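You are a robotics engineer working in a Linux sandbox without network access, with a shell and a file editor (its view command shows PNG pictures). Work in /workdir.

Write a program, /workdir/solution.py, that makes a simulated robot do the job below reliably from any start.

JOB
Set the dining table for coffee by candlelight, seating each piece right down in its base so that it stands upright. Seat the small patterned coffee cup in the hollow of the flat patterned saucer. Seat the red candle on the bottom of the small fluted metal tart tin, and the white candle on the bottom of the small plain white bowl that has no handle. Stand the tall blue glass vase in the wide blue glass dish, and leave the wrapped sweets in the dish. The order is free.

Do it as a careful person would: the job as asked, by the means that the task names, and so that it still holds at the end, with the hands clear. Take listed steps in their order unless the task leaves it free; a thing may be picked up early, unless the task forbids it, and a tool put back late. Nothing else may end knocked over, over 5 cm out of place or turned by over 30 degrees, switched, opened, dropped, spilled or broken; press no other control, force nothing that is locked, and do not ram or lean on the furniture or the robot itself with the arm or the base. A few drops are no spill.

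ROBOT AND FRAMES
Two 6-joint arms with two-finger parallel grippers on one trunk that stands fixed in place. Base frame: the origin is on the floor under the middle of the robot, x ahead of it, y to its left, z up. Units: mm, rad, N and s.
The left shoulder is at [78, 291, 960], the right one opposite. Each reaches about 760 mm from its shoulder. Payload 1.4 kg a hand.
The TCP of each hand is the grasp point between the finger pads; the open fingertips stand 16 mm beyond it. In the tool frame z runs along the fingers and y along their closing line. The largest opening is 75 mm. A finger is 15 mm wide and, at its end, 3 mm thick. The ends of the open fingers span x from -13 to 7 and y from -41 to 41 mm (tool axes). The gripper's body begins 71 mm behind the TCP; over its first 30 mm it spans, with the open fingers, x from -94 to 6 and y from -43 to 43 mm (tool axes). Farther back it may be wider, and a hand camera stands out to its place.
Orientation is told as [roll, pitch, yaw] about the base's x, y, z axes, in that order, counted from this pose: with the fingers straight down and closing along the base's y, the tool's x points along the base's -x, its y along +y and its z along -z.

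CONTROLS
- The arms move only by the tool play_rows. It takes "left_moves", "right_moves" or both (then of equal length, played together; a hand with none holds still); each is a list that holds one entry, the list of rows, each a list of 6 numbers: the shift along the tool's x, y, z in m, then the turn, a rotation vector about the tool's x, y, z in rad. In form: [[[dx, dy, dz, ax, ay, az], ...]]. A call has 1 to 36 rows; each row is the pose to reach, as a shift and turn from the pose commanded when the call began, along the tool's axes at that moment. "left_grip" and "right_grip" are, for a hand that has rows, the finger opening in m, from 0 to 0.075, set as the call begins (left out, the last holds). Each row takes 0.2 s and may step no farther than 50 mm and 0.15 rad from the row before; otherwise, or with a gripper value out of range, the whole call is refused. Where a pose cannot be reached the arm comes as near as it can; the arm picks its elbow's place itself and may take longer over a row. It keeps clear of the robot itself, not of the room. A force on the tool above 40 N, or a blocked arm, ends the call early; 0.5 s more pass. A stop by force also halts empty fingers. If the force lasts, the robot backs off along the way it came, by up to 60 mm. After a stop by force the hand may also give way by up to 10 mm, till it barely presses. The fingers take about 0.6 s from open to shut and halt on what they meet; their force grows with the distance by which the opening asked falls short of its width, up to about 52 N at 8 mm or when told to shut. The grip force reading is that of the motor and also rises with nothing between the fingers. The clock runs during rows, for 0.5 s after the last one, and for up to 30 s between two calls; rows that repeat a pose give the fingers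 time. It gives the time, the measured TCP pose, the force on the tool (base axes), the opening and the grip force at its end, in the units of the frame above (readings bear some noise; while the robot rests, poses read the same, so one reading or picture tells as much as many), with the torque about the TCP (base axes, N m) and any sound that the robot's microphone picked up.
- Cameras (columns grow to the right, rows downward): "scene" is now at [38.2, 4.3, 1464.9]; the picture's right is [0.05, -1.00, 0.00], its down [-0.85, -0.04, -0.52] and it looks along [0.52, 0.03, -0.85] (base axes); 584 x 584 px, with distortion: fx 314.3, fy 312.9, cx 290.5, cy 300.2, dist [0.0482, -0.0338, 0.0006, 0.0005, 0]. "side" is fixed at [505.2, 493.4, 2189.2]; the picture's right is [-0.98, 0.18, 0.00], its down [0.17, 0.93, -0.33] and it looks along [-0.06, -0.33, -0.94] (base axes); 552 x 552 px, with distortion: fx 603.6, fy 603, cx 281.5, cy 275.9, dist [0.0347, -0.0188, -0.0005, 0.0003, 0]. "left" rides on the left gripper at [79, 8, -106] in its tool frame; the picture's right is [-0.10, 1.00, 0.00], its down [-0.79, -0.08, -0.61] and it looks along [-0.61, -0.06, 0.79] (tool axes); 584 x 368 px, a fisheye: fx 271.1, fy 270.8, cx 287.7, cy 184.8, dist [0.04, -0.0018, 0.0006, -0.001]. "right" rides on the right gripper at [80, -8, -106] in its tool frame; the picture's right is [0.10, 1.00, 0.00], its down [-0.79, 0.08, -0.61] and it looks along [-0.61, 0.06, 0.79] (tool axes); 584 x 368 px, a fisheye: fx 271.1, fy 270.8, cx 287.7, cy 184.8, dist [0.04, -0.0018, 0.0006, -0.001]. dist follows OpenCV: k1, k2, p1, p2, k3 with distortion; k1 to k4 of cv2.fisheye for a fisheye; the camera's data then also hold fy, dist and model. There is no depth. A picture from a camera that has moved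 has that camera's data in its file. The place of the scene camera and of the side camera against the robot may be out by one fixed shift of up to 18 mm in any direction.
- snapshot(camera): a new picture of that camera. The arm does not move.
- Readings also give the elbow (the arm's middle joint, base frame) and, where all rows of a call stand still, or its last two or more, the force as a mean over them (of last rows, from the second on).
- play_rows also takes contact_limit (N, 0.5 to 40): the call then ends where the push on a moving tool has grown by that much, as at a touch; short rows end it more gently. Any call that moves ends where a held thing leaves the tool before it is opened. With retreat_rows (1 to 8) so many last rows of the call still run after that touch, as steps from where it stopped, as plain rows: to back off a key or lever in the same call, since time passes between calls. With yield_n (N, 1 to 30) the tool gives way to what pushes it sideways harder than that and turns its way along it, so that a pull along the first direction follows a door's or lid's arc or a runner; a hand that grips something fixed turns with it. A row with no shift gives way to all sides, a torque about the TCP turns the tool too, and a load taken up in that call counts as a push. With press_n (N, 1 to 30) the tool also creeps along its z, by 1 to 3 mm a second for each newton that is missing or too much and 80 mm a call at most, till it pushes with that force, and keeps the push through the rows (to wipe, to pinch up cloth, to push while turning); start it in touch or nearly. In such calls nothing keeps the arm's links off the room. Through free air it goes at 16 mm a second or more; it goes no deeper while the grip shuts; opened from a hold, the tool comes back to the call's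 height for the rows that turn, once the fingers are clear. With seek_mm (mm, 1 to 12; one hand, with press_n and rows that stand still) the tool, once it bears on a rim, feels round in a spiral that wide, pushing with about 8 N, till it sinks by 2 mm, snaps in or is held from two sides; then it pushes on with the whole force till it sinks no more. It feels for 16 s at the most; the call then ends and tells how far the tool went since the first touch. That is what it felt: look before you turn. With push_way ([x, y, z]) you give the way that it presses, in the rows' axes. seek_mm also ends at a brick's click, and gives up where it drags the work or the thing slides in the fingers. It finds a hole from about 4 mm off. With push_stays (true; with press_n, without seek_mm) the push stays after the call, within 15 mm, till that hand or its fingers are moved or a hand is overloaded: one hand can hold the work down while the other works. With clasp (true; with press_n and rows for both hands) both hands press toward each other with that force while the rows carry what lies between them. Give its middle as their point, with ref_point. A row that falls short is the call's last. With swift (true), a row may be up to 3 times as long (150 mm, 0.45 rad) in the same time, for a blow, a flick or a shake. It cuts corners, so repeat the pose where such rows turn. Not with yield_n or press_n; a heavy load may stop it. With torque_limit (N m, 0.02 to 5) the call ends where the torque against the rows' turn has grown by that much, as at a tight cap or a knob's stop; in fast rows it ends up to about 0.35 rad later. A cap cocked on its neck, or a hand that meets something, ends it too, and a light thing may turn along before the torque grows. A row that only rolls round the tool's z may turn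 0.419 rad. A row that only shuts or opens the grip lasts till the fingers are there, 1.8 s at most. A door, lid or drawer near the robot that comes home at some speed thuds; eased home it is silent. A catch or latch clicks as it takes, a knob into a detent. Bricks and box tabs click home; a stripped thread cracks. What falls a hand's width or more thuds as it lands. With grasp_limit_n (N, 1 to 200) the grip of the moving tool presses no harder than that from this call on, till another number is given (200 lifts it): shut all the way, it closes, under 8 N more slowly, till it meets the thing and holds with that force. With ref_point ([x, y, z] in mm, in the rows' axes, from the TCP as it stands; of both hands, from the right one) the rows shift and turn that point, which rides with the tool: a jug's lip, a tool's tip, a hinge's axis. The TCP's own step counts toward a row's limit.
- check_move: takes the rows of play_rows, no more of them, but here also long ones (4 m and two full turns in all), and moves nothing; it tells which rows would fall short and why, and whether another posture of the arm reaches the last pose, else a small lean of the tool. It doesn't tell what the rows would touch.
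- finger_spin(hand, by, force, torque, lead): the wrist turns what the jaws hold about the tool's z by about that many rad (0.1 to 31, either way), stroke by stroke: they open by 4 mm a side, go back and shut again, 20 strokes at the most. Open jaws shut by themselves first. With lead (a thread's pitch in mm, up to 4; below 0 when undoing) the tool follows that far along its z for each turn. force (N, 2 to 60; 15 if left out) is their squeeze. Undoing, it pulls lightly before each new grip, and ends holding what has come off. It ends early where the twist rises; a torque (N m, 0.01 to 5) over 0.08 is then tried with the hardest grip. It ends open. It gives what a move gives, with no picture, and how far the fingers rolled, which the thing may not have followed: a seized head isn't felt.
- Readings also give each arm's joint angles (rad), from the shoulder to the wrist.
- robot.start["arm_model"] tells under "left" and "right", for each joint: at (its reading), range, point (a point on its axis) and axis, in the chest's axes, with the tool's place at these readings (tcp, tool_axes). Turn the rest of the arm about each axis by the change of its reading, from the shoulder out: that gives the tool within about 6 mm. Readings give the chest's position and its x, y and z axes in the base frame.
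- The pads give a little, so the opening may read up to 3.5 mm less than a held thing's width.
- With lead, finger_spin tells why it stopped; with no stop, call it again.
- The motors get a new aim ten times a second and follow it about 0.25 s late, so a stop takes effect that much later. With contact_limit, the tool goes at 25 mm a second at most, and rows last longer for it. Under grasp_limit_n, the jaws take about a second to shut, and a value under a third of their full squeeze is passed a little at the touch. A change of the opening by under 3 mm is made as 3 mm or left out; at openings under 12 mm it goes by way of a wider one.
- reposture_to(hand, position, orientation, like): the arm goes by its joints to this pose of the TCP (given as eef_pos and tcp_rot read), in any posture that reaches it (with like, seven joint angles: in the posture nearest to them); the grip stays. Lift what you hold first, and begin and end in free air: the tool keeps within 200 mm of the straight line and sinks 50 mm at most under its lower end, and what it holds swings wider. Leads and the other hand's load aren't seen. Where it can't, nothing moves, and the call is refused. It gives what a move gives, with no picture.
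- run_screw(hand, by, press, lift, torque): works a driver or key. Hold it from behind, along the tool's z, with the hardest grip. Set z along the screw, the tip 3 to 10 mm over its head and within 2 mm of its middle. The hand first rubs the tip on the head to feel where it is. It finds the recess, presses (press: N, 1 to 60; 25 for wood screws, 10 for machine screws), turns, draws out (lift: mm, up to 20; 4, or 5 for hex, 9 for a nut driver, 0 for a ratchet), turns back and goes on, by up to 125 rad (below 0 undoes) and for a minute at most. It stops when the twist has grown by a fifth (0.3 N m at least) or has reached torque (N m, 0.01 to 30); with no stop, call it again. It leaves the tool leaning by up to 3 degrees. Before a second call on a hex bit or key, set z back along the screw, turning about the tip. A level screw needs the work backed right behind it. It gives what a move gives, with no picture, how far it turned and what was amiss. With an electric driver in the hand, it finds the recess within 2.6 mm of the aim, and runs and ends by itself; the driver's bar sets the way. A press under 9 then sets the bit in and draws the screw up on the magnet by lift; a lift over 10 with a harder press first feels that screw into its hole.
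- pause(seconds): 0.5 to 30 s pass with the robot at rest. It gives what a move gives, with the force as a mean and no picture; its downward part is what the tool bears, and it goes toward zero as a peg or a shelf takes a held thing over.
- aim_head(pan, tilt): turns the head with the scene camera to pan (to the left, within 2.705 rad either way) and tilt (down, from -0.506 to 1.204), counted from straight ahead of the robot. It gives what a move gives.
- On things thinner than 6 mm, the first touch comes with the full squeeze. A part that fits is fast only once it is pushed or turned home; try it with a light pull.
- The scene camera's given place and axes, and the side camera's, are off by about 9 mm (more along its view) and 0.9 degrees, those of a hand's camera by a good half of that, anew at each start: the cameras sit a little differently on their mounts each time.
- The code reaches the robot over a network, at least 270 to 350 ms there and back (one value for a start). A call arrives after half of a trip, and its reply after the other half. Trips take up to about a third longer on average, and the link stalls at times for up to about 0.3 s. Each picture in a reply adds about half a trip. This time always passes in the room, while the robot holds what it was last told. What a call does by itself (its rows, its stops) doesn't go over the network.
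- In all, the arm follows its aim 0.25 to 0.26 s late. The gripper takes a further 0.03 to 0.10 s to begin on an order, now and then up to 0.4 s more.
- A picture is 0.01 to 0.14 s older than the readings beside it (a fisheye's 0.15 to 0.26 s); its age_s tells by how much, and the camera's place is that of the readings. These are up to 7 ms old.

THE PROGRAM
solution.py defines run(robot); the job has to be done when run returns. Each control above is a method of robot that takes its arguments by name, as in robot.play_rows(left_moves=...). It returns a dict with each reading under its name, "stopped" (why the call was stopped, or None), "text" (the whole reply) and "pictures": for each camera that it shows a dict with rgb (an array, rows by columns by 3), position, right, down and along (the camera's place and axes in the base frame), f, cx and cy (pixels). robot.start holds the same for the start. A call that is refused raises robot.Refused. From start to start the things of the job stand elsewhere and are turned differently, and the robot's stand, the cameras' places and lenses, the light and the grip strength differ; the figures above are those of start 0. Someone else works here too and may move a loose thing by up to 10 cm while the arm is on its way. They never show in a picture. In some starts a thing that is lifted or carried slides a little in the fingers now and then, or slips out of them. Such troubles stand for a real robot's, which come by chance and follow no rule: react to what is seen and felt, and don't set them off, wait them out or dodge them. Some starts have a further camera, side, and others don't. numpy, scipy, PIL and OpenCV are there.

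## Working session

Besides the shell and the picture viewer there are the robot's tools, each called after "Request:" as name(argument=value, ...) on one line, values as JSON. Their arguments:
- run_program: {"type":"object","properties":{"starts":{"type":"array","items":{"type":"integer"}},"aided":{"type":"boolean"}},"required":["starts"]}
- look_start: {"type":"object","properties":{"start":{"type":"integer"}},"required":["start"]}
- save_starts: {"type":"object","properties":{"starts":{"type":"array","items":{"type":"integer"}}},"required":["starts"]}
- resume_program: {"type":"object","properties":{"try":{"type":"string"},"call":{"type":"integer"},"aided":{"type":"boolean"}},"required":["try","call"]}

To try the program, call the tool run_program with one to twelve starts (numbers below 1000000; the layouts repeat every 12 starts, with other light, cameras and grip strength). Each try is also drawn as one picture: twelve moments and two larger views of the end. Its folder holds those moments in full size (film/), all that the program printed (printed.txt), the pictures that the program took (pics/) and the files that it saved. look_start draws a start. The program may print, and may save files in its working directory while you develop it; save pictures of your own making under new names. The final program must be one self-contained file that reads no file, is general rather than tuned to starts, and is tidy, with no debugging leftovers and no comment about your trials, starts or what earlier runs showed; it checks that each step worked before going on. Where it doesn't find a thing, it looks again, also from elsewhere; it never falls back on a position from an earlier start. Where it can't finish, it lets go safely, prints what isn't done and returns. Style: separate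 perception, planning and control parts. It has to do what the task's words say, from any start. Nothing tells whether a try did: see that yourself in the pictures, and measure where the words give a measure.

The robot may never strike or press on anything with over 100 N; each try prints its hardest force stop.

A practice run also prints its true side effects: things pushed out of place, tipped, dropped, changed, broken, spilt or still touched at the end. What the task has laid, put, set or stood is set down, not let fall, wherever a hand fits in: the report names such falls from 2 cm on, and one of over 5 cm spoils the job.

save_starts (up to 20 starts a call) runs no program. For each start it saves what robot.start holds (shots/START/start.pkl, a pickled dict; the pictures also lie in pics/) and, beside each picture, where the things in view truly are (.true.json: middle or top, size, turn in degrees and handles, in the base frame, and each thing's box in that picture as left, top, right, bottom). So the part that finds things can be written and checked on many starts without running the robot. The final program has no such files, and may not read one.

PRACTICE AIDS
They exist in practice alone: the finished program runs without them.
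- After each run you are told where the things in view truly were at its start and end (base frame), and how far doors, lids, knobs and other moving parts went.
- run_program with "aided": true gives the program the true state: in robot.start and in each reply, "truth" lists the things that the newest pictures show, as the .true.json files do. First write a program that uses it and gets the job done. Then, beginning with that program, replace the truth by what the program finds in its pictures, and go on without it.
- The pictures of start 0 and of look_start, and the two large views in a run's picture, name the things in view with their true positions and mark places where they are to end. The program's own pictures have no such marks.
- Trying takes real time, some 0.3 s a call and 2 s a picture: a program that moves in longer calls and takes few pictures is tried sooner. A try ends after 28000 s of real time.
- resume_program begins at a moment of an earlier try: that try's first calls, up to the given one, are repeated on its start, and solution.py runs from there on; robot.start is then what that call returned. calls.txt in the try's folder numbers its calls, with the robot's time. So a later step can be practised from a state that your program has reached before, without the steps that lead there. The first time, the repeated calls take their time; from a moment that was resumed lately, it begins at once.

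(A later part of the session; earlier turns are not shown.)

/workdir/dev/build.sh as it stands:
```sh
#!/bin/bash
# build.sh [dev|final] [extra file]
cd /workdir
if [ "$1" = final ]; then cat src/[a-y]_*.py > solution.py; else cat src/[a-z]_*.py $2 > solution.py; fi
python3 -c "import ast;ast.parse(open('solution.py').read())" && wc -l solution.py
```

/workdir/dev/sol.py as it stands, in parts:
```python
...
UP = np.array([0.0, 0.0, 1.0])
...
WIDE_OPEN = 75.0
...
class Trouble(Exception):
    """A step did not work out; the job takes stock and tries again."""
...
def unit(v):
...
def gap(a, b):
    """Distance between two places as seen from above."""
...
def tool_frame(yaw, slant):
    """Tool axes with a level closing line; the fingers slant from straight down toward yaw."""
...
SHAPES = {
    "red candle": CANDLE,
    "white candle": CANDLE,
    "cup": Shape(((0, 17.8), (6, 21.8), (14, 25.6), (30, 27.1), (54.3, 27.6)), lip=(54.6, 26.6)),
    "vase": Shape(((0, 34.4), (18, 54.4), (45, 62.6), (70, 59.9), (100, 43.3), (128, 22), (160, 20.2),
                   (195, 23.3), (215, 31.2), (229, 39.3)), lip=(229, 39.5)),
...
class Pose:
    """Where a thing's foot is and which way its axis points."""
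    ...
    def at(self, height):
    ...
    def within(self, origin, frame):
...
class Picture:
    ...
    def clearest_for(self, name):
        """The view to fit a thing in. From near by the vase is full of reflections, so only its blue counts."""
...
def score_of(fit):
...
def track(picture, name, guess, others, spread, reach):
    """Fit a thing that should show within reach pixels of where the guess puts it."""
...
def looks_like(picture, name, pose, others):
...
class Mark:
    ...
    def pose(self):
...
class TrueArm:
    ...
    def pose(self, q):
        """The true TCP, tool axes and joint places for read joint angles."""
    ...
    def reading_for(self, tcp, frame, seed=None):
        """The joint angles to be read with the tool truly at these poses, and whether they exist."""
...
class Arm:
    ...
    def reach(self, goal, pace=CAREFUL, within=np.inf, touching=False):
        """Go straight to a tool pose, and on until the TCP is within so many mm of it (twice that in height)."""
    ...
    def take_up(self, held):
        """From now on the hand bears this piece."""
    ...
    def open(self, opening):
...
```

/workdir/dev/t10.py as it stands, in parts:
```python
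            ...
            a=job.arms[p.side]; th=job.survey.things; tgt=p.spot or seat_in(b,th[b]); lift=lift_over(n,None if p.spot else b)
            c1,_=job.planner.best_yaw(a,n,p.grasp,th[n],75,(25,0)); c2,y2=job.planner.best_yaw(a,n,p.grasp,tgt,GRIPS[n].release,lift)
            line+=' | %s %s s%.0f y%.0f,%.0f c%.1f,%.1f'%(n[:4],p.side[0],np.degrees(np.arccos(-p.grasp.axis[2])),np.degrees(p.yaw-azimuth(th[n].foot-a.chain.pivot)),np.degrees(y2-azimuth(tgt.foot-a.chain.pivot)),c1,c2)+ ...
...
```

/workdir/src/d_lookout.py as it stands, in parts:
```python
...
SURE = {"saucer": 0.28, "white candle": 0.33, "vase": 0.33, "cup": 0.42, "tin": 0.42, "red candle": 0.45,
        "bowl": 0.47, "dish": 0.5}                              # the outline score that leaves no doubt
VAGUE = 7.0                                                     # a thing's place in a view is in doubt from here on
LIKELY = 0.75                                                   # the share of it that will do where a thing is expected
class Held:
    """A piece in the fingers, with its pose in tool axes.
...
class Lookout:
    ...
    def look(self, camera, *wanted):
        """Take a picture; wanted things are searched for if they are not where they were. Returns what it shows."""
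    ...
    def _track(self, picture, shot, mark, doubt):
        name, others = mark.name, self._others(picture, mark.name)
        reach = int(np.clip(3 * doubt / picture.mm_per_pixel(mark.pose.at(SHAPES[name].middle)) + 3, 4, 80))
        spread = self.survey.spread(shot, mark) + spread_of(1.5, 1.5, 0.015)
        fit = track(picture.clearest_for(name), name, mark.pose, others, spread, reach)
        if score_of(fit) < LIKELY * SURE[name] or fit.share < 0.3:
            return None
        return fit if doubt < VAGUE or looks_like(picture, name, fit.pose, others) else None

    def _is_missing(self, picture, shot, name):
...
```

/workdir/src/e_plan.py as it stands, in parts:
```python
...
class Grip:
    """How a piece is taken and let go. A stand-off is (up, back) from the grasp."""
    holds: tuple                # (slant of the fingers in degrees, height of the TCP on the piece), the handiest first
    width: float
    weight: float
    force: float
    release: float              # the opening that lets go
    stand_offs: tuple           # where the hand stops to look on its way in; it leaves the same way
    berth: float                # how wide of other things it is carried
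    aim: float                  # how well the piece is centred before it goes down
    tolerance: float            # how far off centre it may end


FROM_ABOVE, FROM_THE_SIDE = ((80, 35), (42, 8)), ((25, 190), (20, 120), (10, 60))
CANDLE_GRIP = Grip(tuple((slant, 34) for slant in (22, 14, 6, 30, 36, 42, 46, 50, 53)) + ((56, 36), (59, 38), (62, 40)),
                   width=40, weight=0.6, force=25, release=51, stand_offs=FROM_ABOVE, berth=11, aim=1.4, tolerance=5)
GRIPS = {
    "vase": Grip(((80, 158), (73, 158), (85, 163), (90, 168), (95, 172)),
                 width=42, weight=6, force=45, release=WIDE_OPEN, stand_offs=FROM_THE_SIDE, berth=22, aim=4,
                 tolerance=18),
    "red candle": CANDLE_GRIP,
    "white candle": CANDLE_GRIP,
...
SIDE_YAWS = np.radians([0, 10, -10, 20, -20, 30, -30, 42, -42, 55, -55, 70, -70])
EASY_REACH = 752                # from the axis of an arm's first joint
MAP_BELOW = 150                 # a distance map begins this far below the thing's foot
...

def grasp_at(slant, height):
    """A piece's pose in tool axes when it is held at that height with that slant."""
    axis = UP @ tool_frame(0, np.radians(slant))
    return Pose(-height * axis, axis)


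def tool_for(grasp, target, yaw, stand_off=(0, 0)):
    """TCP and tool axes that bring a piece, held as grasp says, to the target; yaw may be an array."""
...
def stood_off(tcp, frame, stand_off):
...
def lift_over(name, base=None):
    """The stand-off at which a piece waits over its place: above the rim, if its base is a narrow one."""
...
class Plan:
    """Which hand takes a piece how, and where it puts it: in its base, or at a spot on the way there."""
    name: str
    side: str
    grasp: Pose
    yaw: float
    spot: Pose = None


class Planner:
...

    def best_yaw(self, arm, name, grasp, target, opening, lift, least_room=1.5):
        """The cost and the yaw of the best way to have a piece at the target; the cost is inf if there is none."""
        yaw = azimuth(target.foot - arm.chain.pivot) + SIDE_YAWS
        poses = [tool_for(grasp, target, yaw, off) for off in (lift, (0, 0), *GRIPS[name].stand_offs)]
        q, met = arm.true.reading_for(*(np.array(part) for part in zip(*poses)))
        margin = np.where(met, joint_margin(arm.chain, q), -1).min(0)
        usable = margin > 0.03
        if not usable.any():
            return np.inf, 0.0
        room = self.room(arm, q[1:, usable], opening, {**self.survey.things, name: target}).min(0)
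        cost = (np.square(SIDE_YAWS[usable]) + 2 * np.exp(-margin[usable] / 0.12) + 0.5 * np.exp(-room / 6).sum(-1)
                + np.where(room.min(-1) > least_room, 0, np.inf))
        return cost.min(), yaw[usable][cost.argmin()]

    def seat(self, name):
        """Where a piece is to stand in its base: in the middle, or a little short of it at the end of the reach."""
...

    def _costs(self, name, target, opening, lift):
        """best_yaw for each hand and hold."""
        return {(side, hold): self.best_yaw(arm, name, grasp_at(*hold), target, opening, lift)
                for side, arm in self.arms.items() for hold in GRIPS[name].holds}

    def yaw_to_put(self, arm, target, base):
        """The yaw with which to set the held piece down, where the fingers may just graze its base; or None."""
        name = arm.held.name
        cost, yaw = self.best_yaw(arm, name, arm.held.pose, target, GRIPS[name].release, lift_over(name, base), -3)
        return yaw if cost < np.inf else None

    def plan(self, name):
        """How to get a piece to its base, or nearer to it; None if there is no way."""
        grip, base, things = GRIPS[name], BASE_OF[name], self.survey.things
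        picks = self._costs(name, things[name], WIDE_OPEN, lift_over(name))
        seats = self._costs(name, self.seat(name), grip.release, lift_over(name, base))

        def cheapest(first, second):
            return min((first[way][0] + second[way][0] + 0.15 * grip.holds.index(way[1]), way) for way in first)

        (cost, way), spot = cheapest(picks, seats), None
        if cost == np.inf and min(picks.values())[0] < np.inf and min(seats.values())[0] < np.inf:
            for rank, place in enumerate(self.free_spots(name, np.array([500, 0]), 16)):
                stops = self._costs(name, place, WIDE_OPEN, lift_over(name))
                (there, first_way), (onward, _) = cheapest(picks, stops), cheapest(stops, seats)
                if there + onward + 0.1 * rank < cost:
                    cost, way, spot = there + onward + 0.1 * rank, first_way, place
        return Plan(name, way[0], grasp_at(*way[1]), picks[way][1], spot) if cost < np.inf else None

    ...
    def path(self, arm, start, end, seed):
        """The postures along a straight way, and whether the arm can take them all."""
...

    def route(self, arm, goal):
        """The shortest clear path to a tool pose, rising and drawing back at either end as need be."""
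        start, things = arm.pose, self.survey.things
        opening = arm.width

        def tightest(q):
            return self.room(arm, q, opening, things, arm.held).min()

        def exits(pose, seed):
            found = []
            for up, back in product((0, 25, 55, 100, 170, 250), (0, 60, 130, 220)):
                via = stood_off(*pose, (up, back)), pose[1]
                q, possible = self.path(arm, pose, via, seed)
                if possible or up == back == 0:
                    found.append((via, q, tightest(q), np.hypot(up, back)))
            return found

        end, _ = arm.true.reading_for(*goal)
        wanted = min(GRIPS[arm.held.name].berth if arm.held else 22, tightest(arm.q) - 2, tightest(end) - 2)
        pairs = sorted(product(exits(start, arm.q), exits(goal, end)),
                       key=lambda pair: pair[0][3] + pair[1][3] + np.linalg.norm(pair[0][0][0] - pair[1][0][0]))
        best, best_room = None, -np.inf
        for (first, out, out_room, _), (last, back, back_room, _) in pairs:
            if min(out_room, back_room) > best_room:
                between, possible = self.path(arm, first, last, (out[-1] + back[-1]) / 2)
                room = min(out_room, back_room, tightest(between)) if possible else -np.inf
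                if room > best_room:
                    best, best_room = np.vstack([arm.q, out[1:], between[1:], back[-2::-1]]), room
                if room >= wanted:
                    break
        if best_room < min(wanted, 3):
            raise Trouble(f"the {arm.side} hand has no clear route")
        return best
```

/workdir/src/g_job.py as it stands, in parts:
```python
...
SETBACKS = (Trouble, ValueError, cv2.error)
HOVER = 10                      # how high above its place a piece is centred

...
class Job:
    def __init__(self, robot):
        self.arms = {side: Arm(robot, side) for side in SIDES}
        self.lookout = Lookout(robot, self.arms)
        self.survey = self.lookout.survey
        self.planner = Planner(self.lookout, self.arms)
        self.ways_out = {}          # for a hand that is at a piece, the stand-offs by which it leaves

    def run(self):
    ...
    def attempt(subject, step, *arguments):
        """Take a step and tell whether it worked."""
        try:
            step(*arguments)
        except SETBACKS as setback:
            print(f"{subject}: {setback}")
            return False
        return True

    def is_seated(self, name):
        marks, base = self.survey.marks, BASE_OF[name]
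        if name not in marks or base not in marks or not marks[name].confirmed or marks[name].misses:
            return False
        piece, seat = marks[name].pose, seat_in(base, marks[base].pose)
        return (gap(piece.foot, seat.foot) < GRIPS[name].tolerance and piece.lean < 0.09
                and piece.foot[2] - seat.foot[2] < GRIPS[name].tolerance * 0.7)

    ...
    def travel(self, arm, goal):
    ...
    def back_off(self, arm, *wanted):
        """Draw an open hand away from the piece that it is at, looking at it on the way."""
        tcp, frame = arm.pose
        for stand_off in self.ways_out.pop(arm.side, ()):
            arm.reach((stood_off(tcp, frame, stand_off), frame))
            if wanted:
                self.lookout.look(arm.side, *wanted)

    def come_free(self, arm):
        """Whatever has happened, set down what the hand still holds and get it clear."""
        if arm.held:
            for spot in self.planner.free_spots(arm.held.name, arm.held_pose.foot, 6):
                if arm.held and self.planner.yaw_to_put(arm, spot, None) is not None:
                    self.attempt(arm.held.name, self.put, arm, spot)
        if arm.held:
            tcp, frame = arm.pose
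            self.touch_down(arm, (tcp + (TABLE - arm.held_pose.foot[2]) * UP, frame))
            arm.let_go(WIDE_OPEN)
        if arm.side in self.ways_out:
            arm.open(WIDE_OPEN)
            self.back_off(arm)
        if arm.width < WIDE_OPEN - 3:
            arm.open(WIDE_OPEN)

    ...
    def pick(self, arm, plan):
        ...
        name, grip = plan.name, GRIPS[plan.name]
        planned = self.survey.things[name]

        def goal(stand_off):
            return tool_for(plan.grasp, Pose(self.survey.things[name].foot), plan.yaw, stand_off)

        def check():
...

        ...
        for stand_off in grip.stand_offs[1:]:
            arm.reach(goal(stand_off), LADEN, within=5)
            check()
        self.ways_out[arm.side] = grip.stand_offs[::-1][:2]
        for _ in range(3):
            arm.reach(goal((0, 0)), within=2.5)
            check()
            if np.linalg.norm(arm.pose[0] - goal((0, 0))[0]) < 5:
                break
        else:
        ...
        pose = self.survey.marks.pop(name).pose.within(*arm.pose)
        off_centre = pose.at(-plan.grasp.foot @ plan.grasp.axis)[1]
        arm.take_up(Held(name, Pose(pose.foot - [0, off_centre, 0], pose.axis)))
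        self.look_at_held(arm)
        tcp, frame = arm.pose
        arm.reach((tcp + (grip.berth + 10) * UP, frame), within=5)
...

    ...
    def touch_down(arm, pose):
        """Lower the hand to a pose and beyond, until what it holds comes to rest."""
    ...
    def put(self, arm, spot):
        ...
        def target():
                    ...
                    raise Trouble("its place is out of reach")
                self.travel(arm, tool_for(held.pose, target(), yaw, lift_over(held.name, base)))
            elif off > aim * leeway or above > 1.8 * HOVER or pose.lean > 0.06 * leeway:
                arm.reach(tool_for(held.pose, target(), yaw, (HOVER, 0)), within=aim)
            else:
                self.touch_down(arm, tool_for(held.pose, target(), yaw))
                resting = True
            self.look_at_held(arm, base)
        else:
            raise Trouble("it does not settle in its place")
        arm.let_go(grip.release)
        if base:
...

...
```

```bash
cd /workdir; python3 - <<'E'
import re
def sub(f,a,b):
    s=open(f).read(); assert s.count(a)==1,(f,a,s.count(a)); open(f,'w').write(s.replace(a,b))
f='src/d_lookout.py'
sub(f,'''        fit = track(picture.clearest_for(name), name, mark.pose, others, spread, reach)
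        if score_of(fit) < LIKELY * SURE[name] or fit.share < 0.3:
            return None
        return fit if doubt < VAGUE or looks_like(picture, name, fit.pose, others) else None
''','''        view = picture.clearest_for(name)
        fit = track(view, name, mark.pose, others, spread, reach)
        if score_of(fit) < LIKELY * SURE[name] or fit.share < 0.3:
            return None
        return fit if doubt < VAGUE or view is not picture or looks_like(picture, name, fit.pose, others) else None
''')
f='src/e_plan.py'
sub(f,'''    holds: tuple                # (slant of the fingers in degrees, height of the TCP on the piece), the handiest first
''','''    holds: tuple                # the arguments of grasp_at, the handiest first
''')
sub(f,'''CANDLE_GRIP = Grip(tuple((slant, 34) for slant in (22, 14, 6, 30, 36, 42, 46, 50, 53)) + ((56, 36), (59, 38), (62, 40)),
                   width=40, weight=0.6, force=25, release=51, stand_offs=FROM_ABOVE, berth=11, aim=1.4, tolerance=5)
''','''CANDLE_GRIP = Grip(((22, 34), (14, 34), (6, 34), (30, 34), (36, 34, 3), (42, 34, 5), (46, 34, 5), (50, 34, 6),
                    (53, 34, 7), (56, 36, 7), (59, 38, 7), (62, 40, 7)),
                   width=40, weight=0.6, force=25, release=51, stand_offs=FROM_ABOVE, berth=11, aim=1.4, tolerance=5)
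''')
sub(f,'''def grasp_at(slant, height):
    """A piece's pose in tool axes when it is held at that height with that slant."""
    axis = UP @ tool_frame(0, np.radians(slant))
    return Pose(-height * axis, axis)
''','''def grasp_at(slant, height, short=0):
    """A piece's pose in tool axes: the fingers slant so many degrees, the TCP is so high and so short of its axis."""
    return Pose(np.zeros(3)).within(np.array([-short, 0, height]), tool_frame(0, np.radians(slant)))
''')
sub(f,'''    grasp: Pose
    yaw: float
    spot: Pose = None
''','''    grasp: Pose
    yaw: float
    opening: float
    spot: Pose = None
''')
sub(f,'''    def best_yaw(self, arm, name, grasp, target, opening, lift, least_room=1.5):
''','''    def best_yaw(self, arm, name, grasp, target, opening, lift, least_room):
''')
sub(f,'''    def _costs(self, name, target, opening, lift):
        """best_yaw for each hand and hold."""
        return {(side, hold): self.best_yaw(arm, name, grasp_at(*hold), target, opening, lift)
''','''    def _costs(self, name, target, opening, lift, least_room=CLEAR):
        """best_yaw for each hand and hold."""
        return {(side, hold): self.best_yaw(arm, name, grasp_at(*hold), target, opening, lift, least_room)
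''')
sub(f,'''        """The yaw with which to set the held piece down, where the fingers may just graze its base; or None."""
        name = arm.held.name
        cost, yaw = self.best_yaw(arm, name, arm.held.pose, target, GRIPS[name].release, lift_over(name, base), -3)
''','''        """The yaw with which to set the held piece down, or None."""
        name = arm.held.name
        cost, yaw = self.best_yaw(arm, name, arm.held.pose, target, GRIPS[name].release, lift_over(name, base), GRAZING)
''')
sub(f,'''        picks = self._costs(name, things[name], WIDE_OPEN, lift_over(name))
        seats''','''        in_base = gap(things[name].foot, things[base].foot) < SHAPES[base].radius
        opening = grip.release if in_base else WIDE_OPEN
        picks = self._costs(name, things[name], opening, lift_over(name), GRAZING if in_base else CLEAR)
        seats''')
sub(f,"picks[way][1], spot) if","picks[way][1], opening, spot) if")
sub(f,'''EASY_REACH = 752 ''','''CLEAR, GRAZING = 1.5, -3.0      # the least room for the hand at a piece: as a rule, and where there is no choice
EASY_REACH = 752 ''')
s=open(f).read(); i=s.index('    def route(self, arm, goal):')
s=s[:i]+'''    def route(self, arm, goal):
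        """The shortest clear path to a tool pose, rising and drawing back at either end as need be."""
        start, things = arm.pose, self.survey.things
        end, _ = arm.true.reading_for(*goal)

        def room_at(q):
            return self.room(arm, q, arm.width, things, arm.held).min(-1)

        ends, end_rooms = np.array([start[0], goal[0]]), room_at(np.array([arm.q, end]))

        def tightest(q):
            """The least room on a path, apart from where it draws steadily clear of a tight end."""
            room, tcp = room_at(q), arm.true.pose(q)[0]
            drawing_clear = (end_rooms - 2 + 0.15 * np.linalg.norm(tcp[:, None] - ends, axis=-1)).min(1)
            return np.where(room < drawing_clear, room, np.inf).min()

        def exits(pose, seed):
            found = []
            for up, back in product((0, 25, 55, 100, 170, 250), (0, 60, 130, 220)):
                via = stood_off(*pose, (up, back)), pose[1]
                q, possible = self.path(arm, pose, via, seed)
                if possible or up == back == 0:
                    found.append((via, q, tightest(q), np.hypot(up, back)))
            return found

        pairs = sorted(product(exits(start, arm.q), exits(goal, end)),
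                       key=lambda pair: pair[0][3] + pair[1][3] + np.linalg.norm(pair[0][0][0] - pair[1][0][0]))
        best, best_room = None, 3
        for (first, out, out_room, _), (last, back, back_room, _) in pairs:
            if min(out_room, back_room) > best_room:
                between, possible = self.path(arm, first, last, (out[-1] + back[-1]) / 2)
                room = min(out_room, back_room, tightest(between)) if possible else -np.inf
                if room > best_room:
                    best, best_room = np.vstack([arm.q, out[1:], between[1:], back[-2::-1]]), room
                if room >= (GRIPS[arm.held.name].berth if arm.held else 22):
                    break
        if best is None:
            raise Trouble(f"the {arm.side} hand has no clear route")
        return best
'''
open(f,'w').write(s)
f='src/g_job.py'
sub(f,'''HOVER = 10 ''','''SIGHT_ERROR = 1.5               # how far a piece may seem off centre without being so
HOVER = 10 ''')
sub(f,'''        self.ways_out = {}          # for a hand that is at a piece, the stand-offs by which it leaves
''','''        self.at_piece = {}          # for a hand that is round a piece, that piece's grip
''')
sub(f,'''        return (gap(piece.foot, seat.foot) < GRIPS[name].tolerance and piece.lean < 0.09
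''','''        return (gap(piece.foot, seat.foot) < GRIPS[name].tolerance + SIGHT_ERROR and piece.lean < 0.09
''')
sub(f,'''        for stand_off in self.ways_out.pop(arm.side, ()):
''','''        for stand_off in self.at_piece.pop(arm.side).stand_offs[::-1][:2]:
''')
sub(f,'''        if arm.side in self.ways_out:
            arm.open(WIDE_OPEN)
            self.back_off(arm)
''','''        if arm.side in self.at_piece:
            arm.open(max(arm.width, self.at_piece[arm.side].release))
            self.back_off(arm)
''')
sub(f,'''        planned = self.survey.things[name]

        def goal(stand_off):
            return tool_for(plan.grasp, Pose(self.survey.things[name].foot), plan.yaw, stand_off)
''','''        planned, height = self.survey.things[name], -plan.grasp.foot @ plan.grasp.axis

        def goal(stand_off):
            return tool_for(plan.grasp, Pose(self.survey.things[name].at(height) - height * UP), plan.yaw, stand_off)
''')
sub(f,'''            return False
        for stand_off in grip.stand_offs[1:]:
''','''            return False
        if arm.width > plan.opening + 3:
            arm.open(plan.opening)
        for stand_off in grip.stand_offs[1:]:
''')
sub(f,'''        self.ways_out[arm.side] = grip.stand_offs[::-1][:2]
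''','''        self.at_piece[arm.side] = grip
''')
sub(f,'''        off_centre = pose.at(-plan.grasp.foot @ plan.grasp.axis)[1]
        arm.take_up(Held(name, Pose(pose.foot - [0, off_centre, 0], pose.axis)))
        self.look_at_held(arm)
''','''        arm.take_up(Held(name, Pose(pose.foot * [1, 0, 1], unit(pose.axis * [1, 0, 1]))))
        self.lookout.look(arm.side)
''')
sub(f,'''within=5)
        self.look_at_held(arm)
        return True

    def look_at_held(self, arm, base=None):
        """Look at the piece in the hand, and at its base: with the scene camera if the hand's own doesn't show that."""
        if base is None:
''','''within=5)
        self.lookout.look(arm.side)
        return True

    def look_at_held(self, arm, base):
        """Look at the piece in the hand and at any base: with the scene camera if the hand's own doesn't show that."""
        if base is None:
''')
sub(f,'''                self.travel(arm, tool_for(held.pose, target(), yaw, lift_over(held.name, base)))
            elif off > aim * leeway or above > 1.8 * HOVER or pose.lean > 0.06 * leeway:
                arm.reach(tool_for(held.pose, target(), yaw, (HOVER, 0)), within=aim)
            else:
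                self.touch_down(arm, tool_for(held.pose, target(), yaw))
                resting = True
            self.look_at_held(arm, base)
''','''                self.travel(arm, tool_for(held.pose, target(), yaw, lift_over(held.name, base)))
                self.look_at_held(arm, base)
                continue
            if off > aim * leeway or above > 1.8 * HOVER or pose.lean > 0.06 * leeway:
                arm.reach(tool_for(held.pose, target(), yaw, (HOVER, 0)), within=aim)
            else:
                self.touch_down(arm, tool_for(held.pose, target(), yaw))
                resting = True
            self.lookout.look(arm.side)
''')
E
cd dev; export OMP_NUM_THREADS=1; sed -i 's/th\[n\],75,(25,0))/th[n],75,(25,0),1.5)/; s/GRIPS\[n\].release,lift)/GRIPS[n].release,lift,1.5)/' t10.py; python3 t10.py; cat fake.py | head -60
```

```text
12 | vase l s85 y-10,0 c1.5,1.4 | red  l s22 y0,0 c0.7,5.3 | whit r s30 y-10,0 c0.7,4.6 | cup r s22 y42,0 c2.9,2.3 2s
13 | vase l s85 y0,0 c1.4,1.4 | red  l s22 y0,0 c0.7,5.3 | whit r s36 y0,-10 c0.7,4.7 | cup r s22 y-30,0 c2.7,2.3 2s
14 | vase l s85 y10,0 c1.5,1.4 | red  l s22 y0,0 c0.7,5.3 | whit r s30 y0,0 c0.7,4.4 | cup r s22 y0,0 c2.3,2.3 2s
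15 | vase l s85 y0,20 c1.4,1.6 spot [500.   0.] | vase r s90 y-20,0 c1.6,1.7 | red  l s22 y0,0 c0.7,5.3 | whit r s36 y0,10 c0.7,4.5 | cup r s22 y0,0 c2.3,2.3 6s
16 | vase l s85 y10,0 c1.4,1.4 | red  l s22 y0,0 c0.7,5.3 | whit r s59 y0,0 c1.5,4.6 | cup r s22 y-10,0 c2.4,2.3 2s
17 | vase l s85 y0,0 c1.4,1.4 | red  l s22 y0,0 c0.7,5.3 | whit r s56 y20,0 c1.1,4.7 | cup r s22 y0,0 c2.3,2.3 3s
18 | vase l s85 y0,0 c1.4,1.4 | red  l s36 y0,0 c0.7,5.0 | whit r s46 y0,0 c0.6,4.7 | cup r s22 y30,0 c2.7,2.3 3s
19 | vase l s85 y10,0 c1.5,1.4 | red  l s22 y20,0 c0.9,5.3 | whit r s46 y0,0 c0.6,5.1 | cup r s22 y42,0 c2.9,2.3 2s
20 | vase l s85 y0,0 c1.4,1.4 | red  l s22 y0,0 c0.8,5.3 | whit r s36 y0,0 c0.7,4.5 | cup r s22 y0,0 c2.3,2.3 3s
21 | vase l s85 y10,0 c1.5,1.4 | red  l s22 y10,0 c0.8,5.3 | whit r s56 y0,0 c0.9,4.8 | cup r s22 y0,0 c2.3,2.4 2s
22 | vase l s85 y10,0 c1.5,1.4 | red  l s22 y10,0 c0.9,5.3 | whit r s36 y0,0 c0.7,4.7 | cup r s22 y42,0 c2.9,2.3 3s
23 | vase l s85 y0,0 c1.4,1.4 | red  l s22 y0,0 c0.7,5.3 | whit r s36 y0,0 c0.7,4.7 | cup r s22 y42,0 c2.9,2.3 2s
from lib import *
class Fake:
    """kinematic stand-in: ideal arms, start pictures"""
    class Refused(Exception): pass
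    def __init__(s,n):
        s.start=pickle.load(open(f'/workdir/shots/{n}/start.pkl','rb')); s.st=dict(s.start); s.n=0
        s.ch={h:Chain(s.start['arm_model'][h],s.start['chest position'],s.start['chest axes']) for h in SIDES}
        s.p={h:(np.array(s.start[h+'_eef_pos']),Rotation.from_euler('xyz',s.start[h+'_tcp_rot']).as_matrix()@FINGERS_DOWN) for h in SIDES}
    def aim_head(s,**k): return s.st
    def snapshot(s,camera): return {'pictures':s.start['pictures']}
    def play_rows(s,**k):
        for h in SIDES:
            if h+'_moves' in k:
                rows=np.array(k[h+'_moves'][0]); assert len(rows)<=36
                d=np.diff(np.vstack([np.zeros(6),rows]),axis=0); print(h,len(rows),'rows max',np.linalg.norm(d[:,:3],axis=1).max().round(3),np.linalg.norm(d[:,3:],axis=1).max().round(3))
                p,R=s.p[h]; p=p+R@rows[-1,:3]*1000; R=R@turn(rows[-1,3:]); s.p[h]=p,R
                q,ok=s.ch[h].inverse(p,R); s.st[h+'_joint angles']=np.insert(q,2,0); s.st[h+'_eef_pos']=p; s.st[h+'_tcp_rot']=Rotation.from_matrix(R@FINGERS_DOWN).as_euler('xyz')
        return s.st
if __name__=='__main__':
    import time
    exec(open('x_survey.py').read()); t=time.time(); DEV(Fake(4)); print(time.time()-t)
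```

```bash
cd /workdir; dev/build.sh dev; rm -rf src_b12; cp -r src src_b12; df -h /workdir | tail -1; du -sh runs
```

```text
1908 solution.py
/dev/vda        252G  4.0G   78G   5% /
2.1G	runs
```

Request:
run_program(starts=[40,43,42,52,53,55,57,48,49,50,51,54], aided=true)

```text
start 40: the program ran to its end; ended at 237 s after 116 calls; force stops 0; side effects: none; picture: runs/012_start40/film.png
truly, at the start (base frame, mm): votive candle middle [549.0, -409.0, 839.0], turned -94.0 degrees; grounds cup top [737.0, -174.0, 825.0], turned -168.0 degrees; coffee cup middle [441.0, -11.0, 843.0], turned 170.0 degrees; coffee saucer top [506.0, -237.0, 822.0], turned -94.0 degrees; votive candle middle [505.0, 509.0, 839.0], turned -112.0 degrees; tart tin top [463.0, 326.0, 820.0], turned -6.0 degrees; blue glass vase middle [636.0, 512.0, 931.0], turned -43.0 degrees; blue dish top [731.0, 121.0, 822.0], turned -101.0 degrees; tart tin middle [463.0, 326.0, 830.0], turned -6.0 degrees; coffee saucer middle [506.0, -237.0, 825.0], turned -94.0 degrees; wrapped sweet middle [664.0, 136.0, 829.0], turned -103.0 degrees; wrapped sweet middle [684.0, 171.0, 829.0], turned -137.0 degrees
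truly, at the end (base frame, mm): votive candle middle [742.0, -174.0, 848.0], turned -70.0 degrees; grounds cup top [737.0, -174.0, 825.0], turned -168.0 degrees; coffee cup middle [497.0, -233.0, 849.0], turned 152.0 degrees; coffee saucer top [506.0, -237.0, 822.0], turned -94.0 degrees; votive candle middle [464.0, 325.0, 843.0], turned -133.0 degrees; tart tin top [464.0, 326.0, 820.0], turned -6.0 degrees; blue glass vase middle [729.0, 116.0, 937.0], turned -78.0 degrees; blue dish top [731.0, 121.0, 822.0], turned -101.0 degrees; tart tin middle [464.0, 326.0, 829.0], turned -6.0 degrees; coffee saucer middle [506.0, -237.0, 825.0], turned -94.0 degrees
The vase is seated in the dish.
The red candle is seated in the tin.
The white candle is seated in the bowl.
The cup is seated in the saucer.
calls 117 cpu 35 real 686

start 43: the program ran to its end; ended at 222 s after 113 calls; force stops 0; side effects: none; picture: runs/012_start43/film.png
truly, at the start (base frame, mm): votive candle middle [538.0, -423.0, 839.0], turned -6.0 degrees; grounds cup top [721.0, -204.0, 825.0], turned -126.0 degrees; coffee cup middle [470.0, -160.0, 843.0], turned -90.0 degrees; coffee saucer top [457.0, -304.0, 822.0], turned -125.0 degrees; votive candle middle [488.0, 385.0, 839.0], turned 1.0 degrees; tart tin top [470.0, 300.0, 820.0], turned -90.0 degrees; blue glass vase middle [657.0, 398.0, 931.0], turned 142.0 degrees; blue dish top [640.0, 50.0, 822.0], turned -90.0 degrees; tart tin middle [470.0, 300.0, 830.0], turned -90.0 degrees; coffee saucer middle [457.0, -304.0, 825.0], turned -125.0 degrees; wrapped sweet middle [571.0, 52.0, 829.0], turned -92.0 degrees; wrapped sweet middle [584.0, 90.0, 829.0], turned -126.0 degrees; wrapped sweet middle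 [616.0, 115.0, 829.0], turned -160.0 degrees; blue glass dish middle [640.0, 50.0, 846.0], turned -90.0 degrees; wrapped sweet middle [675.0, 110.0, 829.0], turned 150.0 degrees
truly, at the end (base frame, mm): votive candle middle [724.0, -204.0, 848.0], turned 18.0 degrees; grounds cup top [721.0, -204.0, 825.0], turned -125.0 degrees; coffee cup middle [449.0, -309.0, 849.0], turned -155.0 degrees; coffee saucer top [457.0, -304.0, 822.0], turned -125.0 degrees; votive candle middle [470.0, 299.0, 843.0], turned -30.0 degrees; tart tin top [471.0, 299.0, 820.0], turned -90.0 degrees; blue glass vase middle [645.0, 50.0, 937.0], turned 99.0 degrees; blue dish top [640.0, 50.0, 822.0], turned -90.0 degrees; coffee saucer middle [457.0, -304.0, 825.0], turned -125.0 degrees; tart tin middle [471.0, 299.0, 829.0], turned -90.0 degrees
The vase is seated in the dish.
The red candle is seated in the tin.
The white candle is seated in the bowl.
The cup is seated in the saucer.
calls 114 cpu 31 real 659

start 42: the program ran to its end; ended at 241 s after 118 calls; force stops 0; side effects: none; picture: runs/012_start42/film.png
truly, at the start (base frame, mm): votive candle middle [474.0, -526.0, 839.0], turned -148.0 degrees; grounds cup top [701.0, -262.0, 825.0], turned 113.0 degrees; coffee cup middle [470.0, -160.0, 843.0], turned -90.0 degrees; coffee saucer top [540.0, -331.0, 822.0], turned -79.0 degrees; votive candle middle [583.0, 487.0, 839.0], turned -55.0 degrees; tart tin top [506.0, 361.0, 820.0], turned -115.0 degrees; blue glass vase middle [723.0, 318.0, 931.0], turned -166.0 degrees; blue dish top [640.0, 50.0, 822.0], turned -90.0 degrees; tart tin middle [506.0, 361.0, 830.0], turned -115.0 degrees; wrapped sweet middle [571.0, 52.0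, 829.0], turned -92.0 degrees; wrapped sweet middle [584.0, 90.0, 829.0], turned -126.0 degrees; coffee saucer middle [540.0, -331.0, 825.0], turned -79.0 degrees; wrapped sweet middle [616.0, 115.0, 829.0], turned -160.0 degrees; blue glass dish middle [640.0, 50.0, 846.0], turned -90.0 degrees; wrapped sweet middle [675.0, 110.0, 829.0], turned 150.0 degrees
truly, at the end (base frame, mm): votive candle middle [705.0, -261.0, 848.0], turned -115.0 degrees; grounds cup top [701.0, -262.0, 825.0], turned 113.0 degrees; coffee cup middle [531.0, -336.0, 849.0], turned -157.0 degrees; coffee saucer top [540.0, -331.0, 822.0], turned -79.0 degrees; votive candle middle [508.0, 359.0, 843.0], turned -67.0 degrees; tart tin top [507.0, 360.0, 820.0], turned -115.0 degrees; blue glass vase middle [642.0, 49.0, 937.0], turned 168.0 degrees; blue dish top [640.0, 50.0, 822.0], turned -90.0 degrees; tart tin middle [507.0, 360.0, 829.0], turned -115.0 degrees; coffee saucer middle [540.0, -331.0, 825.0], turned -79.0 degrees
The vase is seated in the dish.
The red candle is seated in the tin.
The white candle is seated in the bowl.
The cup is seated in the saucer.
calls 119 cpu 31 real 696

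start 52: the program ran to its end; ended at 239 s after 118 calls; force stops 0; side effects: none; picture: runs/012_start52/film.png
truly, at the start (base frame, mm): votive candle middle [549.0, -409.0, 839.0], turned -94.0 degrees; grounds cup top [737.0, -174.0, 825.0], turned -168.0 degrees; coffee cup middle [441.0, -11.0, 843.0], turned 170.0 degrees; coffee saucer top [506.0, -237.0, 822.0], turned -94.0 degrees; votive candle middle [505.0, 509.0, 839.0], turned -112.0 degrees; tart tin top [463.0, 326.0, 820.0], turned -6.0 degrees; blue glass vase middle [636.0, 512.0, 931.0], turned -43.0 degrees; blue dish top [731.0, 121.0, 822.0], turned -101.0 degrees; coffee saucer middle [506.0, -237.0, 825.0], turned -94.0 degrees; tart tin middle [463.0, 326.0, 830.0], turned -6.0 degrees; book middle [700.0, -475.0, 826.0], turned -164.0 degrees; wrapped sweet middle [664.0, 136.0, 829.0], turned -102.0 degrees; prayer beads middle [752.0, -360.0, 821.0], turned -70.0 degrees; wrapped sweet middle [684.0, 171.0, 829.0], turned -137.0 degrees
truly, at the end (base frame, mm): votive candle middle [737.0, -172.0, 848.0], turned -70.0 degrees; grounds cup top [737.0, -174.0, 825.0], turned -168.0 degrees; coffee cup middle [496.0, -233.0, 849.0], turned 152.0 degrees; coffee saucer top [506.0, -237.0, 822.0], turned -94.0 degrees; votive candle middle [464.0, 327.0, 843.0], turned -133.0 degrees; tart tin top [464.0, 326.0, 820.0], turned -6.0 degrees; blue glass vase middle [734.0, 123.0, 937.0], turned -87.0 degrees; blue dish top [731.0, 121.0, 822.0], turned -101.0 degrees; tart tin middle [464.0, 326.0, 829.0], turned -6.0 degrees; coffee saucer middle [506.0, -237.0, 825.0], turned -94.0 degrees
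The vase is seated in the dish.
The red candle is seated in the tin.
The white candle is seated in the bowl.
The cup is seated in the saucer.
calls 119 cpu 34 real 652

start 53: the program ran to its end; ended at 261 s after 131 calls; force stops 0; side effects: grounds cup was pushed out of place; picture: runs/012_start53/film.png
truly, at the start (base frame, mm): votive candle middle [595.0, -465.0, 839.0], turned -177.0 degrees; grounds cup top [737.0, -300.0, 825.0], turned -167.0 degrees; coffee cup middle [467.0, -277.0, 843.0], turned 11.0 degrees; coffee saucer top [484.0, -395.0, 822.0], turned 177.0 degrees; votive candle middle [482.0, 389.0, 839.0], turned -22.0 degrees; tart tin top [491.0, 208.0, 820.0], turned 92.0 degrees; blue glass vase middle [689.0, 229.0, 931.0], turned -153.0 degrees; blue dish top [640.0, -50.0, 822.0], turned -90.0 degrees; coffee saucer middle [484.0, -395.0, 825.0], turned 177.0 degrees; tart tin middle [491.0, 208.0, 830.0], turned 92.0 degrees; wrapped sweet middle [571.0, -48.0, 829.0], turned -92.0 degrees; wrapped sweet middle [584.0, -10.0, 829.0], turned -126.0 degrees; wrapped sweet middle [616.0, 15.0, 829.0], turned -160.0 degrees; blue glass dish middle [640.0, -50.0, 846.0], turned -90.0 degrees
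truly, at the end (base frame, mm): votive candle middle [735.0, -321.0, 839.0], turned 178.0 degrees; grounds cup top [775.0, -254.0, 825.0], turned -158.0 degrees; coffee cup middle [487.0, -393.0, 849.0], turned 0.0 degrees; coffee saucer top [484.0, -395.0, 822.0], turned 177.0 degrees; votive candle middle [491.0, 206.0, 843.0], turned -34.0 degrees; tart tin top [491.0, 207.0, 820.0], turned 92.0 degrees; blue glass vase middle [641.0, -50.0, 937.0], turned -178.0 degrees; blue dish top [640.0, -50.0, 822.0], turned -90.0 degrees; coffee saucer middle [484.0, -395.0, 825.0], turned 177.0 degrees; tart tin middle [491.0, 207.0, 829.0], turned 92.0 degrees
[39] red candle: it has been moved
[83] white candle: its place is out of reach
[98] white candle: no hand can take it to its base
[124] white candle: no hand can take it to its base
[125] white candle: no hand can take it to its base
[126] white candle: no hand can take it to its base
[127] white candle: no hand can take it to its base
The vase is seated in the dish.
The red candle is seated in the tin.
The white candle is NOT seated in the bowl.
The cup is seated in the saucer.
calls 132 cpu 47 real 740

start 55: the program ran to its end; ended at 258 s after 118 calls; force stops 0; side effects: none; picture: runs/012_start55/film.png
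truly, at the start (base frame, mm): votive candle middle [538.0, -423.0, 839.0], turned -6.0 degrees; grounds cup top [721.0, -204.0, 825.0], turned -126.0 degrees; coffee cup middle [470.0, -160.0, 843.0], turned -90.0 degrees; coffee saucer top [457.0, -304.0, 822.0], turned -125.0 degrees; votive candle middle [488.0, 385.0, 839.0], turned 1.0 degrees; tart tin top [470.0, 300.0, 820.0], turned -90.0 degrees; blue glass vase middle [657.0, 398.0, 931.0], turned 142.0 degrees; blue dish top [640.0, 50.0, 822.0], turned -90.0 degrees; coffee saucer middle [457.0, -304.0, 825.0], turned -125.0 degrees; tart tin middle [470.0, 300.0, 830.0], turned -90.0 degrees; wrapped sweet middle [571.0, 52.0, 829.0], turned -92.0 degrees; wrapped sweet middle [584.0, 90.0, 829.0], turned -126.0 degrees; wrapped sweet middle [616.0, 115.0, 829.0], turned -160.0 degrees; blue glass dish middle [640.0, 50.0, 846.0], turned -90.0 degrees
truly, at the end (base frame, mm): votive candle middle [723.0, -203.0, 848.0], turned 18.0 degrees; grounds cup top [721.0, -204.0, 825.0], turned -126.0 degrees; coffee cup middle [449.0, -309.0, 849.0], turned -154.0 degrees; coffee saucer top [457.0, -304.0, 822.0], turned -125.0 degrees; votive candle middle [471.0, 299.0, 843.0], turned -30.0 degrees; tart tin top [471.0, 300.0, 820.0], turned -90.0 degrees; blue glass vase middle [642.0, 49.0, 937.0], turned 105.0 degrees; blue dish top [640.0, 50.0, 822.0], turned -90.0 degrees; coffee saucer middle [457.0, -304.0, 825.0], turned -125.0 degrees; tart tin middle [471.0, 300.0, 829.0], turned -90.0 degrees
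[14] vase: it has been moved
The vase is seated in the dish.
The red candle is seated in the tin.
The white candle is seated in the bowl.
The cup is seated in the saucer.
calls 119 cpu 37 real 911

start 57: the program ran to its end; ended at 256 s after 123 calls; force stops 0; side effects: none; picture: runs/012_start57/film.png
truly, at the start (base frame, mm): votive candle middle [501.0, -493.0, 839.0], turned -130.0 degrees; grounds cup top [742.0, -268.0, 825.0], turned 97.0 degrees; coffee cup middle [494.0, -180.0, 843.0], turned -7.0 degrees; coffee saucer top [592.0, -304.0, 822.0], turned 91.0 degrees; votive candle middle [492.0, 391.0, 839.0], turned 9.0 degrees; tart tin top [459.0, 314.0, 820.0], turned 177.0 degrees; blue glass vase middle [626.0, 378.0, 931.0], turned -55.0 degrees; blue dish top [640.0, 50.0, 822.0], turned -90.0 degrees; tart tin middle [459.0, 314.0, 830.0], turned 177.0 degrees; wrapped sweet middle [571.0, 52.0, 829.0], turned -92.0 degrees; wrapped sweet middle [584.0, 90.0, 829.0], turned -126.0 degrees; wrapped sweet middle [616.0, 115.0, 829.0], turned -160.0 degrees; blue glass dish middle [640.0, 50.0, 846.0], turned -90.0 degrees; coffee saucer middle [592.0, -304.0, 825.0], turned 91.0 degrees; wrapped sweet middle [675.0, 110.0, 829.0], turned 150.0 degrees; wrapped sweet middle [669.0, -13.0, 829.0], turned 25.0 degrees
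truly, at the end (base frame, mm): votive candle middle [742.0, -268.0, 848.0], turned -102.0 degrees; grounds cup top [742.0, -268.0, 825.0], turned 97.0 degrees; coffee cup middle [601.0, -307.0, 849.0], turned -23.0 degrees; coffee saucer top [592.0, -304.0, 822.0], turned 91.0 degrees; votive candle middle [460.0, 313.0, 843.0], turned -11.0 degrees; tart tin top [460.0, 314.0, 820.0], turned 177.0 degrees; blue glass vase middle [642.0, 49.0, 937.0], turned -83.0 degrees; blue dish top [640.0, 50.0, 822.0], turned -90.0 degrees; tart tin middle [460.0, 314.0, 829.0], turned 177.0 degrees; coffee saucer middle [592.0, -304.0, 825.0], turned 91.0 degrees
[16] vase: it has been moved
The vase is seated in the dish.
The red candle is seated in the tin.
The white candle is seated in the bowl.
The cup is seated in the saucer.
calls 124 cpu 38 real 898

start 48: the program ran to its end; ended at 382 s after 171 calls; force stops 0; side effects: none; picture: runs/012_start48/film.png
truly, at the start (base frame, mm): votive candle middle [518.0, -375.0, 839.0], turned 74.0 degrees; grounds cup top [627.0, -339.0, 825.0], turned 157.0 degrees; coffee cup middle [470.0, -160.0, 843.0], turned -90.0 degrees; coffee saucer top [490.0, -280.0, 822.0], turned -90.0 degrees; votive candle middle [488.0, 400.0, 839.0], turned 100.0 degrees; tart tin top [470.0, 300.0, 820.0], turned -90.0 degrees; blue glass vase middle [636.0, 422.0, 931.0], turned 76.0 degrees; blue dish top [640.0, 50.0, 822.0], turned -90.0 degrees; tart tin middle [470.0, 300.0, 830.0], turned -90.0 degrees; coffee saucer middle [490.0, -280.0, 825.0], turned -90.0 degrees; wrapped sweet middle [571.0, 52.0, 829.0], turned -92.0 degrees; wrapped sweet middle [584.0, 90.0, 829.0], turned -126.0 degrees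; wrapped sweet middle [616.0, 115.0, 829.0], turned -160.0 degrees; blue glass dish middle [640.0, 50.0, 846.0], turned -90.0 degrees; wrapped sweet middle [675.0, 110.0, 829.0], turned 150.0 degrees; grounds cup middle [627.0, -339.0, 835.0], turned 157.0 degrees
truly, at the end (base frame, mm): votive candle middle [537.0, -371.0, 836.0], turned 92.0 degrees; grounds cup top [627.0, -339.0, 825.0], turned 157.0 degrees; coffee cup middle [480.0, -285.0, 849.0], turned -150.0 degrees; coffee saucer top [489.0, -279.0, 822.0], turned -90.0 degrees; votive candle middle [471.0, 298.0, 843.0], turned 86.0 degrees; tart tin top [471.0, 299.0, 820.0], turned -91.0 degrees; blue glass vase middle [642.0, 52.0, 937.0], turned 51.0 degrees; blue dish top [640.0, 50.0, 822.0], turned -90.0 degrees; tart tin middle [471.0, 299.0, 829.0], turned -91.0 degrees; coffee saucer middle [489.0, -279.0, 825.0], turned -90.0 degrees
[76] white candle: it has slipped out of the fingers
[93] white candle: it is no longer where it was
[131] white candle: it is no longer where it was
[144] white candle: it is no longer where it was
[157] white candle: it is no longer where it was
[170] white candle: it is no longer where it was
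The vase is seated in the dish.
The red candle is seated in the tin.
The white candle is NOT seated in the bowl.
The cup is seated in the saucer.
calls 172 cpu 73 real 962

start 49: the program ran to its end; ended at 230 s after 118 calls; force stops 0; side effects: none; picture: runs/012_start49/film.png
truly, at the start (base frame, mm): votive candle middle [420.0, -479.0, 839.0], turned -171.0 degrees; grounds cup top [646.0, -195.0, 825.0], turned 169.0 degrees; coffee cup middle [483.0, -234.0, 843.0], turned 124.0 degrees; coffee saucer top [522.0, -368.0, 822.0], turned -79.0 degrees; votive candle middle [577.0, 460.0, 839.0], turned -27.0 degrees; tart tin top [531.0, 334.0, 820.0], turned 78.0 degrees; blue glass vase middle [681.0, 333.0, 931.0], turned 148.0 degrees; blue dish top [640.0, 50.0, 822.0], turned -90.0 degrees; coffee saucer middle [522.0, -368.0, 825.0], turned -79.0 degrees; wrapped sweet middle [571.0, 52.0, 829.0], turned -92.0 degrees; wrapped sweet middle [584.0, 90.0, 829.0], turned -126.0 degrees; wrapped sweet middle [616.0, 115.0, 829.0], turned -160.0 degrees; tart tin middle [531.0, 334.0, 830.0], turned 78.0 degrees; blue glass dish middle [640.0, 50.0, 846.0], turned -90.0 degrees
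truly, at the end (base frame, mm): votive candle middle [646.0, -193.0, 848.0], turned -154.0 degrees; grounds cup top [646.0, -195.0, 825.0], turned 169.0 degrees; coffee cup middle [516.0, -363.0, 849.0], turned 138.0 degrees; coffee saucer top [522.0, -368.0, 822.0], turned -79.0 degrees; votive candle middle [533.0, 331.0, 843.0], turned -39.0 degrees; tart tin top [532.0, 332.0, 820.0], turned 80.0 degrees; blue glass vase middle [641.0, 50.0, 937.0], turned 121.0 degrees; blue dish top [640.0, 50.0, 822.0], turned -90.0 degrees; coffee saucer middle [522.0, -368.0, 825.0], turned -79.0 degrees; tart tin middle [532.0, 332.0, 829.0], turned 80.0 degrees
The vase is seated in the dish.
The red candle is seated in the tin.
The white candle is seated in the bowl.
The cup is seated in the saucer.
calls 119 cpu 32 real 668

start 50: the program ran to its end; ended at 237 s after 115 calls; force stops 0; side effects: none; picture: runs/012_start50/film.png
truly, at the start (base frame, mm): votive candle middle [543.0, -413.0, 839.0], turned -41.0 degrees; grounds cup top [622.0, -275.0, 825.0], turned 88.0 degrees; coffee cup middle [459.0, -129.0, 843.0], turned 2.0 degrees; coffee saucer top [456.0, -283.0, 822.0], turned 96.0 degrees; votive candle middle [465.0, 460.0, 839.0], turned -31.0 degrees; tart tin top [536.0, 344.0, 820.0], turned 96.0 degrees; blue glass vase middle [612.0, 498.0, 931.0], turned 50.0 degrees; blue dish top [723.0, 39.0, 822.0], turned 90.0 degrees; coffee saucer middle [456.0, -283.0, 825.0], turned 96.0 degrees; tart tin middle [536.0, 344.0, 830.0], turned 96.0 degrees; wrapped sweet middle [663.0, 73.0, 829.0], turned -120.0 degrees; grounds cup middle [622.0, -275.0, 835.0], turned 88.0 degrees
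truly, at the end (base frame, mm): votive candle middle [623.0, -274.0, 848.0], turned -25.0 degrees; grounds cup top [622.0, -275.0, 825.0], turned 88.0 degrees; coffee cup middle [466.0, -288.0, 849.0], turned -20.0 degrees; coffee saucer top [456.0, -283.0, 822.0], turned 96.0 degrees; votive candle middle [537.0, 341.0, 843.0], turned -47.0 degrees; tart tin top [537.0, 343.0, 820.0], turned 96.0 degrees; blue glass vase middle [719.0, 38.0, 937.0], turned -4.0 degrees; blue dish top [723.0, 39.0, 822.0], turned 90.0 degrees; coffee saucer middle [456.0, -283.0, 825.0], turned 96.0 degrees; tart tin middle [537.0, 343.0, 829.0], turned 96.0 degrees
The vase is seated in the dish.
The red candle is seated in the tin.
The white candle is seated in the bowl.
The cup is seated in the saucer.
calls 116 cpu 32 real 682

start 51: the program ran to its end; ended at 298 s after 143 calls; force stops 0; side effects: none; picture: runs/012_start51/film.png
truly, at the start (base frame, mm): votive candle middle [501.0, -536.0, 839.0], turned 66.0 degrees; grounds cup top [641.0, -306.0, 825.0], turned -15.0 degrees; coffee cup middle [485.0, -276.0, 843.0], turned 4.0 degrees; coffee saucer top [423.0, -403.0, 822.0], turned -85.0 degrees; votive candle middle [486.0, 419.0, 839.0], turned 127.0 degrees; tart tin top [495.0, 218.0, 820.0], turned 58.0 degrees; blue glass vase middle [691.0, 270.0, 931.0], turned 61.0 degrees; blue dish top [772.0, -60.0, 822.0], turned -180.0 degrees; tart tin middle [495.0, 218.0, 830.0], turned 58.0 degrees; coffee saucer middle [423.0, -403.0, 825.0], turned -85.0 degrees
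truly, at the end (base frame, mm): votive candle middle [642.0, -305.0, 848.0], turned 104.0 degrees; grounds cup top [641.0, -306.0, 825.0], turned -15.0 degrees; coffee cup middle [435.0, -406.0, 849.0], turned -15.0 degrees; coffee saucer top [423.0, -403.0, 822.0], turned -85.0 degrees; votive candle middle [496.0, 216.0, 843.0], turned 100.0 degrees; tart tin top [495.0, 217.0, 820.0], turned 58.0 degrees; blue glass vase middle [772.0, -57.0, 937.0], turned 54.0 degrees; blue dish top [772.0, -60.0, 822.0], turned -180.0 degrees; coffee saucer middle [423.0, -403.0, 825.0], turned -85.0 degrees; tart tin middle [495.0, 217.0, 829.0], turned 58.0 degrees
The vase is seated in the dish.
The red candle is seated in the tin.
The white candle is seated in the bowl.
The cup is seated in the saucer.
calls 144 cpu 45 real 1080

start 54: the program ran to its end; ended at 240 s after 119 calls; force stops 0; side effects: none; picture: runs/012_start54/film.png
truly, at the start (base frame, mm): votive candle middle [474.0, -526.0, 839.0], turned -148.0 degrees; grounds cup top [701.0, -262.0, 825.0], turned 113.0 degrees; coffee cup middle [470.0, -160.0, 843.0], turned -90.0 degrees; coffee saucer top [540.0, -331.0, 822.0], turned -79.0 degrees; votive candle middle [583.0, 487.0, 839.0], turned -55.0 degrees; tart tin top [506.0, 361.0, 820.0], turned -115.0 degrees; blue glass vase middle [723.0, 318.0, 931.0], turned -166.0 degrees; blue dish top [640.0, 50.0, 822.0], turned -90.0 degrees; coffee saucer middle [540.0, -331.0, 825.0], turned -79.0 degrees; wrapped sweet middle [571.0, 52.0, 829.0], turned -92.0 degrees; wrapped sweet middle [584.0, 90.0, 829.0], turned -126.0 degrees; tart tin middle [506.0, 361.0, 830.0], turned -115.0 degrees; wrapped sweet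 middle [616.0, 115.0, 829.0], turned -160.0 degrees; blue glass dish middle [640.0, 50.0, 846.0], turned -90.0 degrees
truly, at the end (base frame, mm): votive candle middle [701.0, -261.0, 848.0], turned -115.0 degrees; grounds cup top [701.0, -262.0, 825.0], turned 113.0 degrees; coffee cup middle [531.0, -336.0, 849.0], turned -157.0 degrees; coffee saucer top [540.0, -331.0, 822.0], turned -79.0 degrees; votive candle middle [507.0, 359.0, 843.0], turned -68.0 degrees; tart tin top [507.0, 360.0, 820.0], turned -115.0 degrees; blue glass vase middle [643.0, 48.0, 937.0], turned 168.0 degrees; blue dish top [640.0, 50.0, 822.0], turned -90.0 degrees; tart tin middle [507.0, 360.0, 829.0], turned -115.0 degrees; coffee saucer middle [540.0, -331.0, 825.0], turned -79.0 degrees
The vase is seated in the dish.
The red candle is seated in the tin.
The white candle is seated in the bowl.
The cup is seated in the saucer.
calls 120 cpu 31 real 662
```

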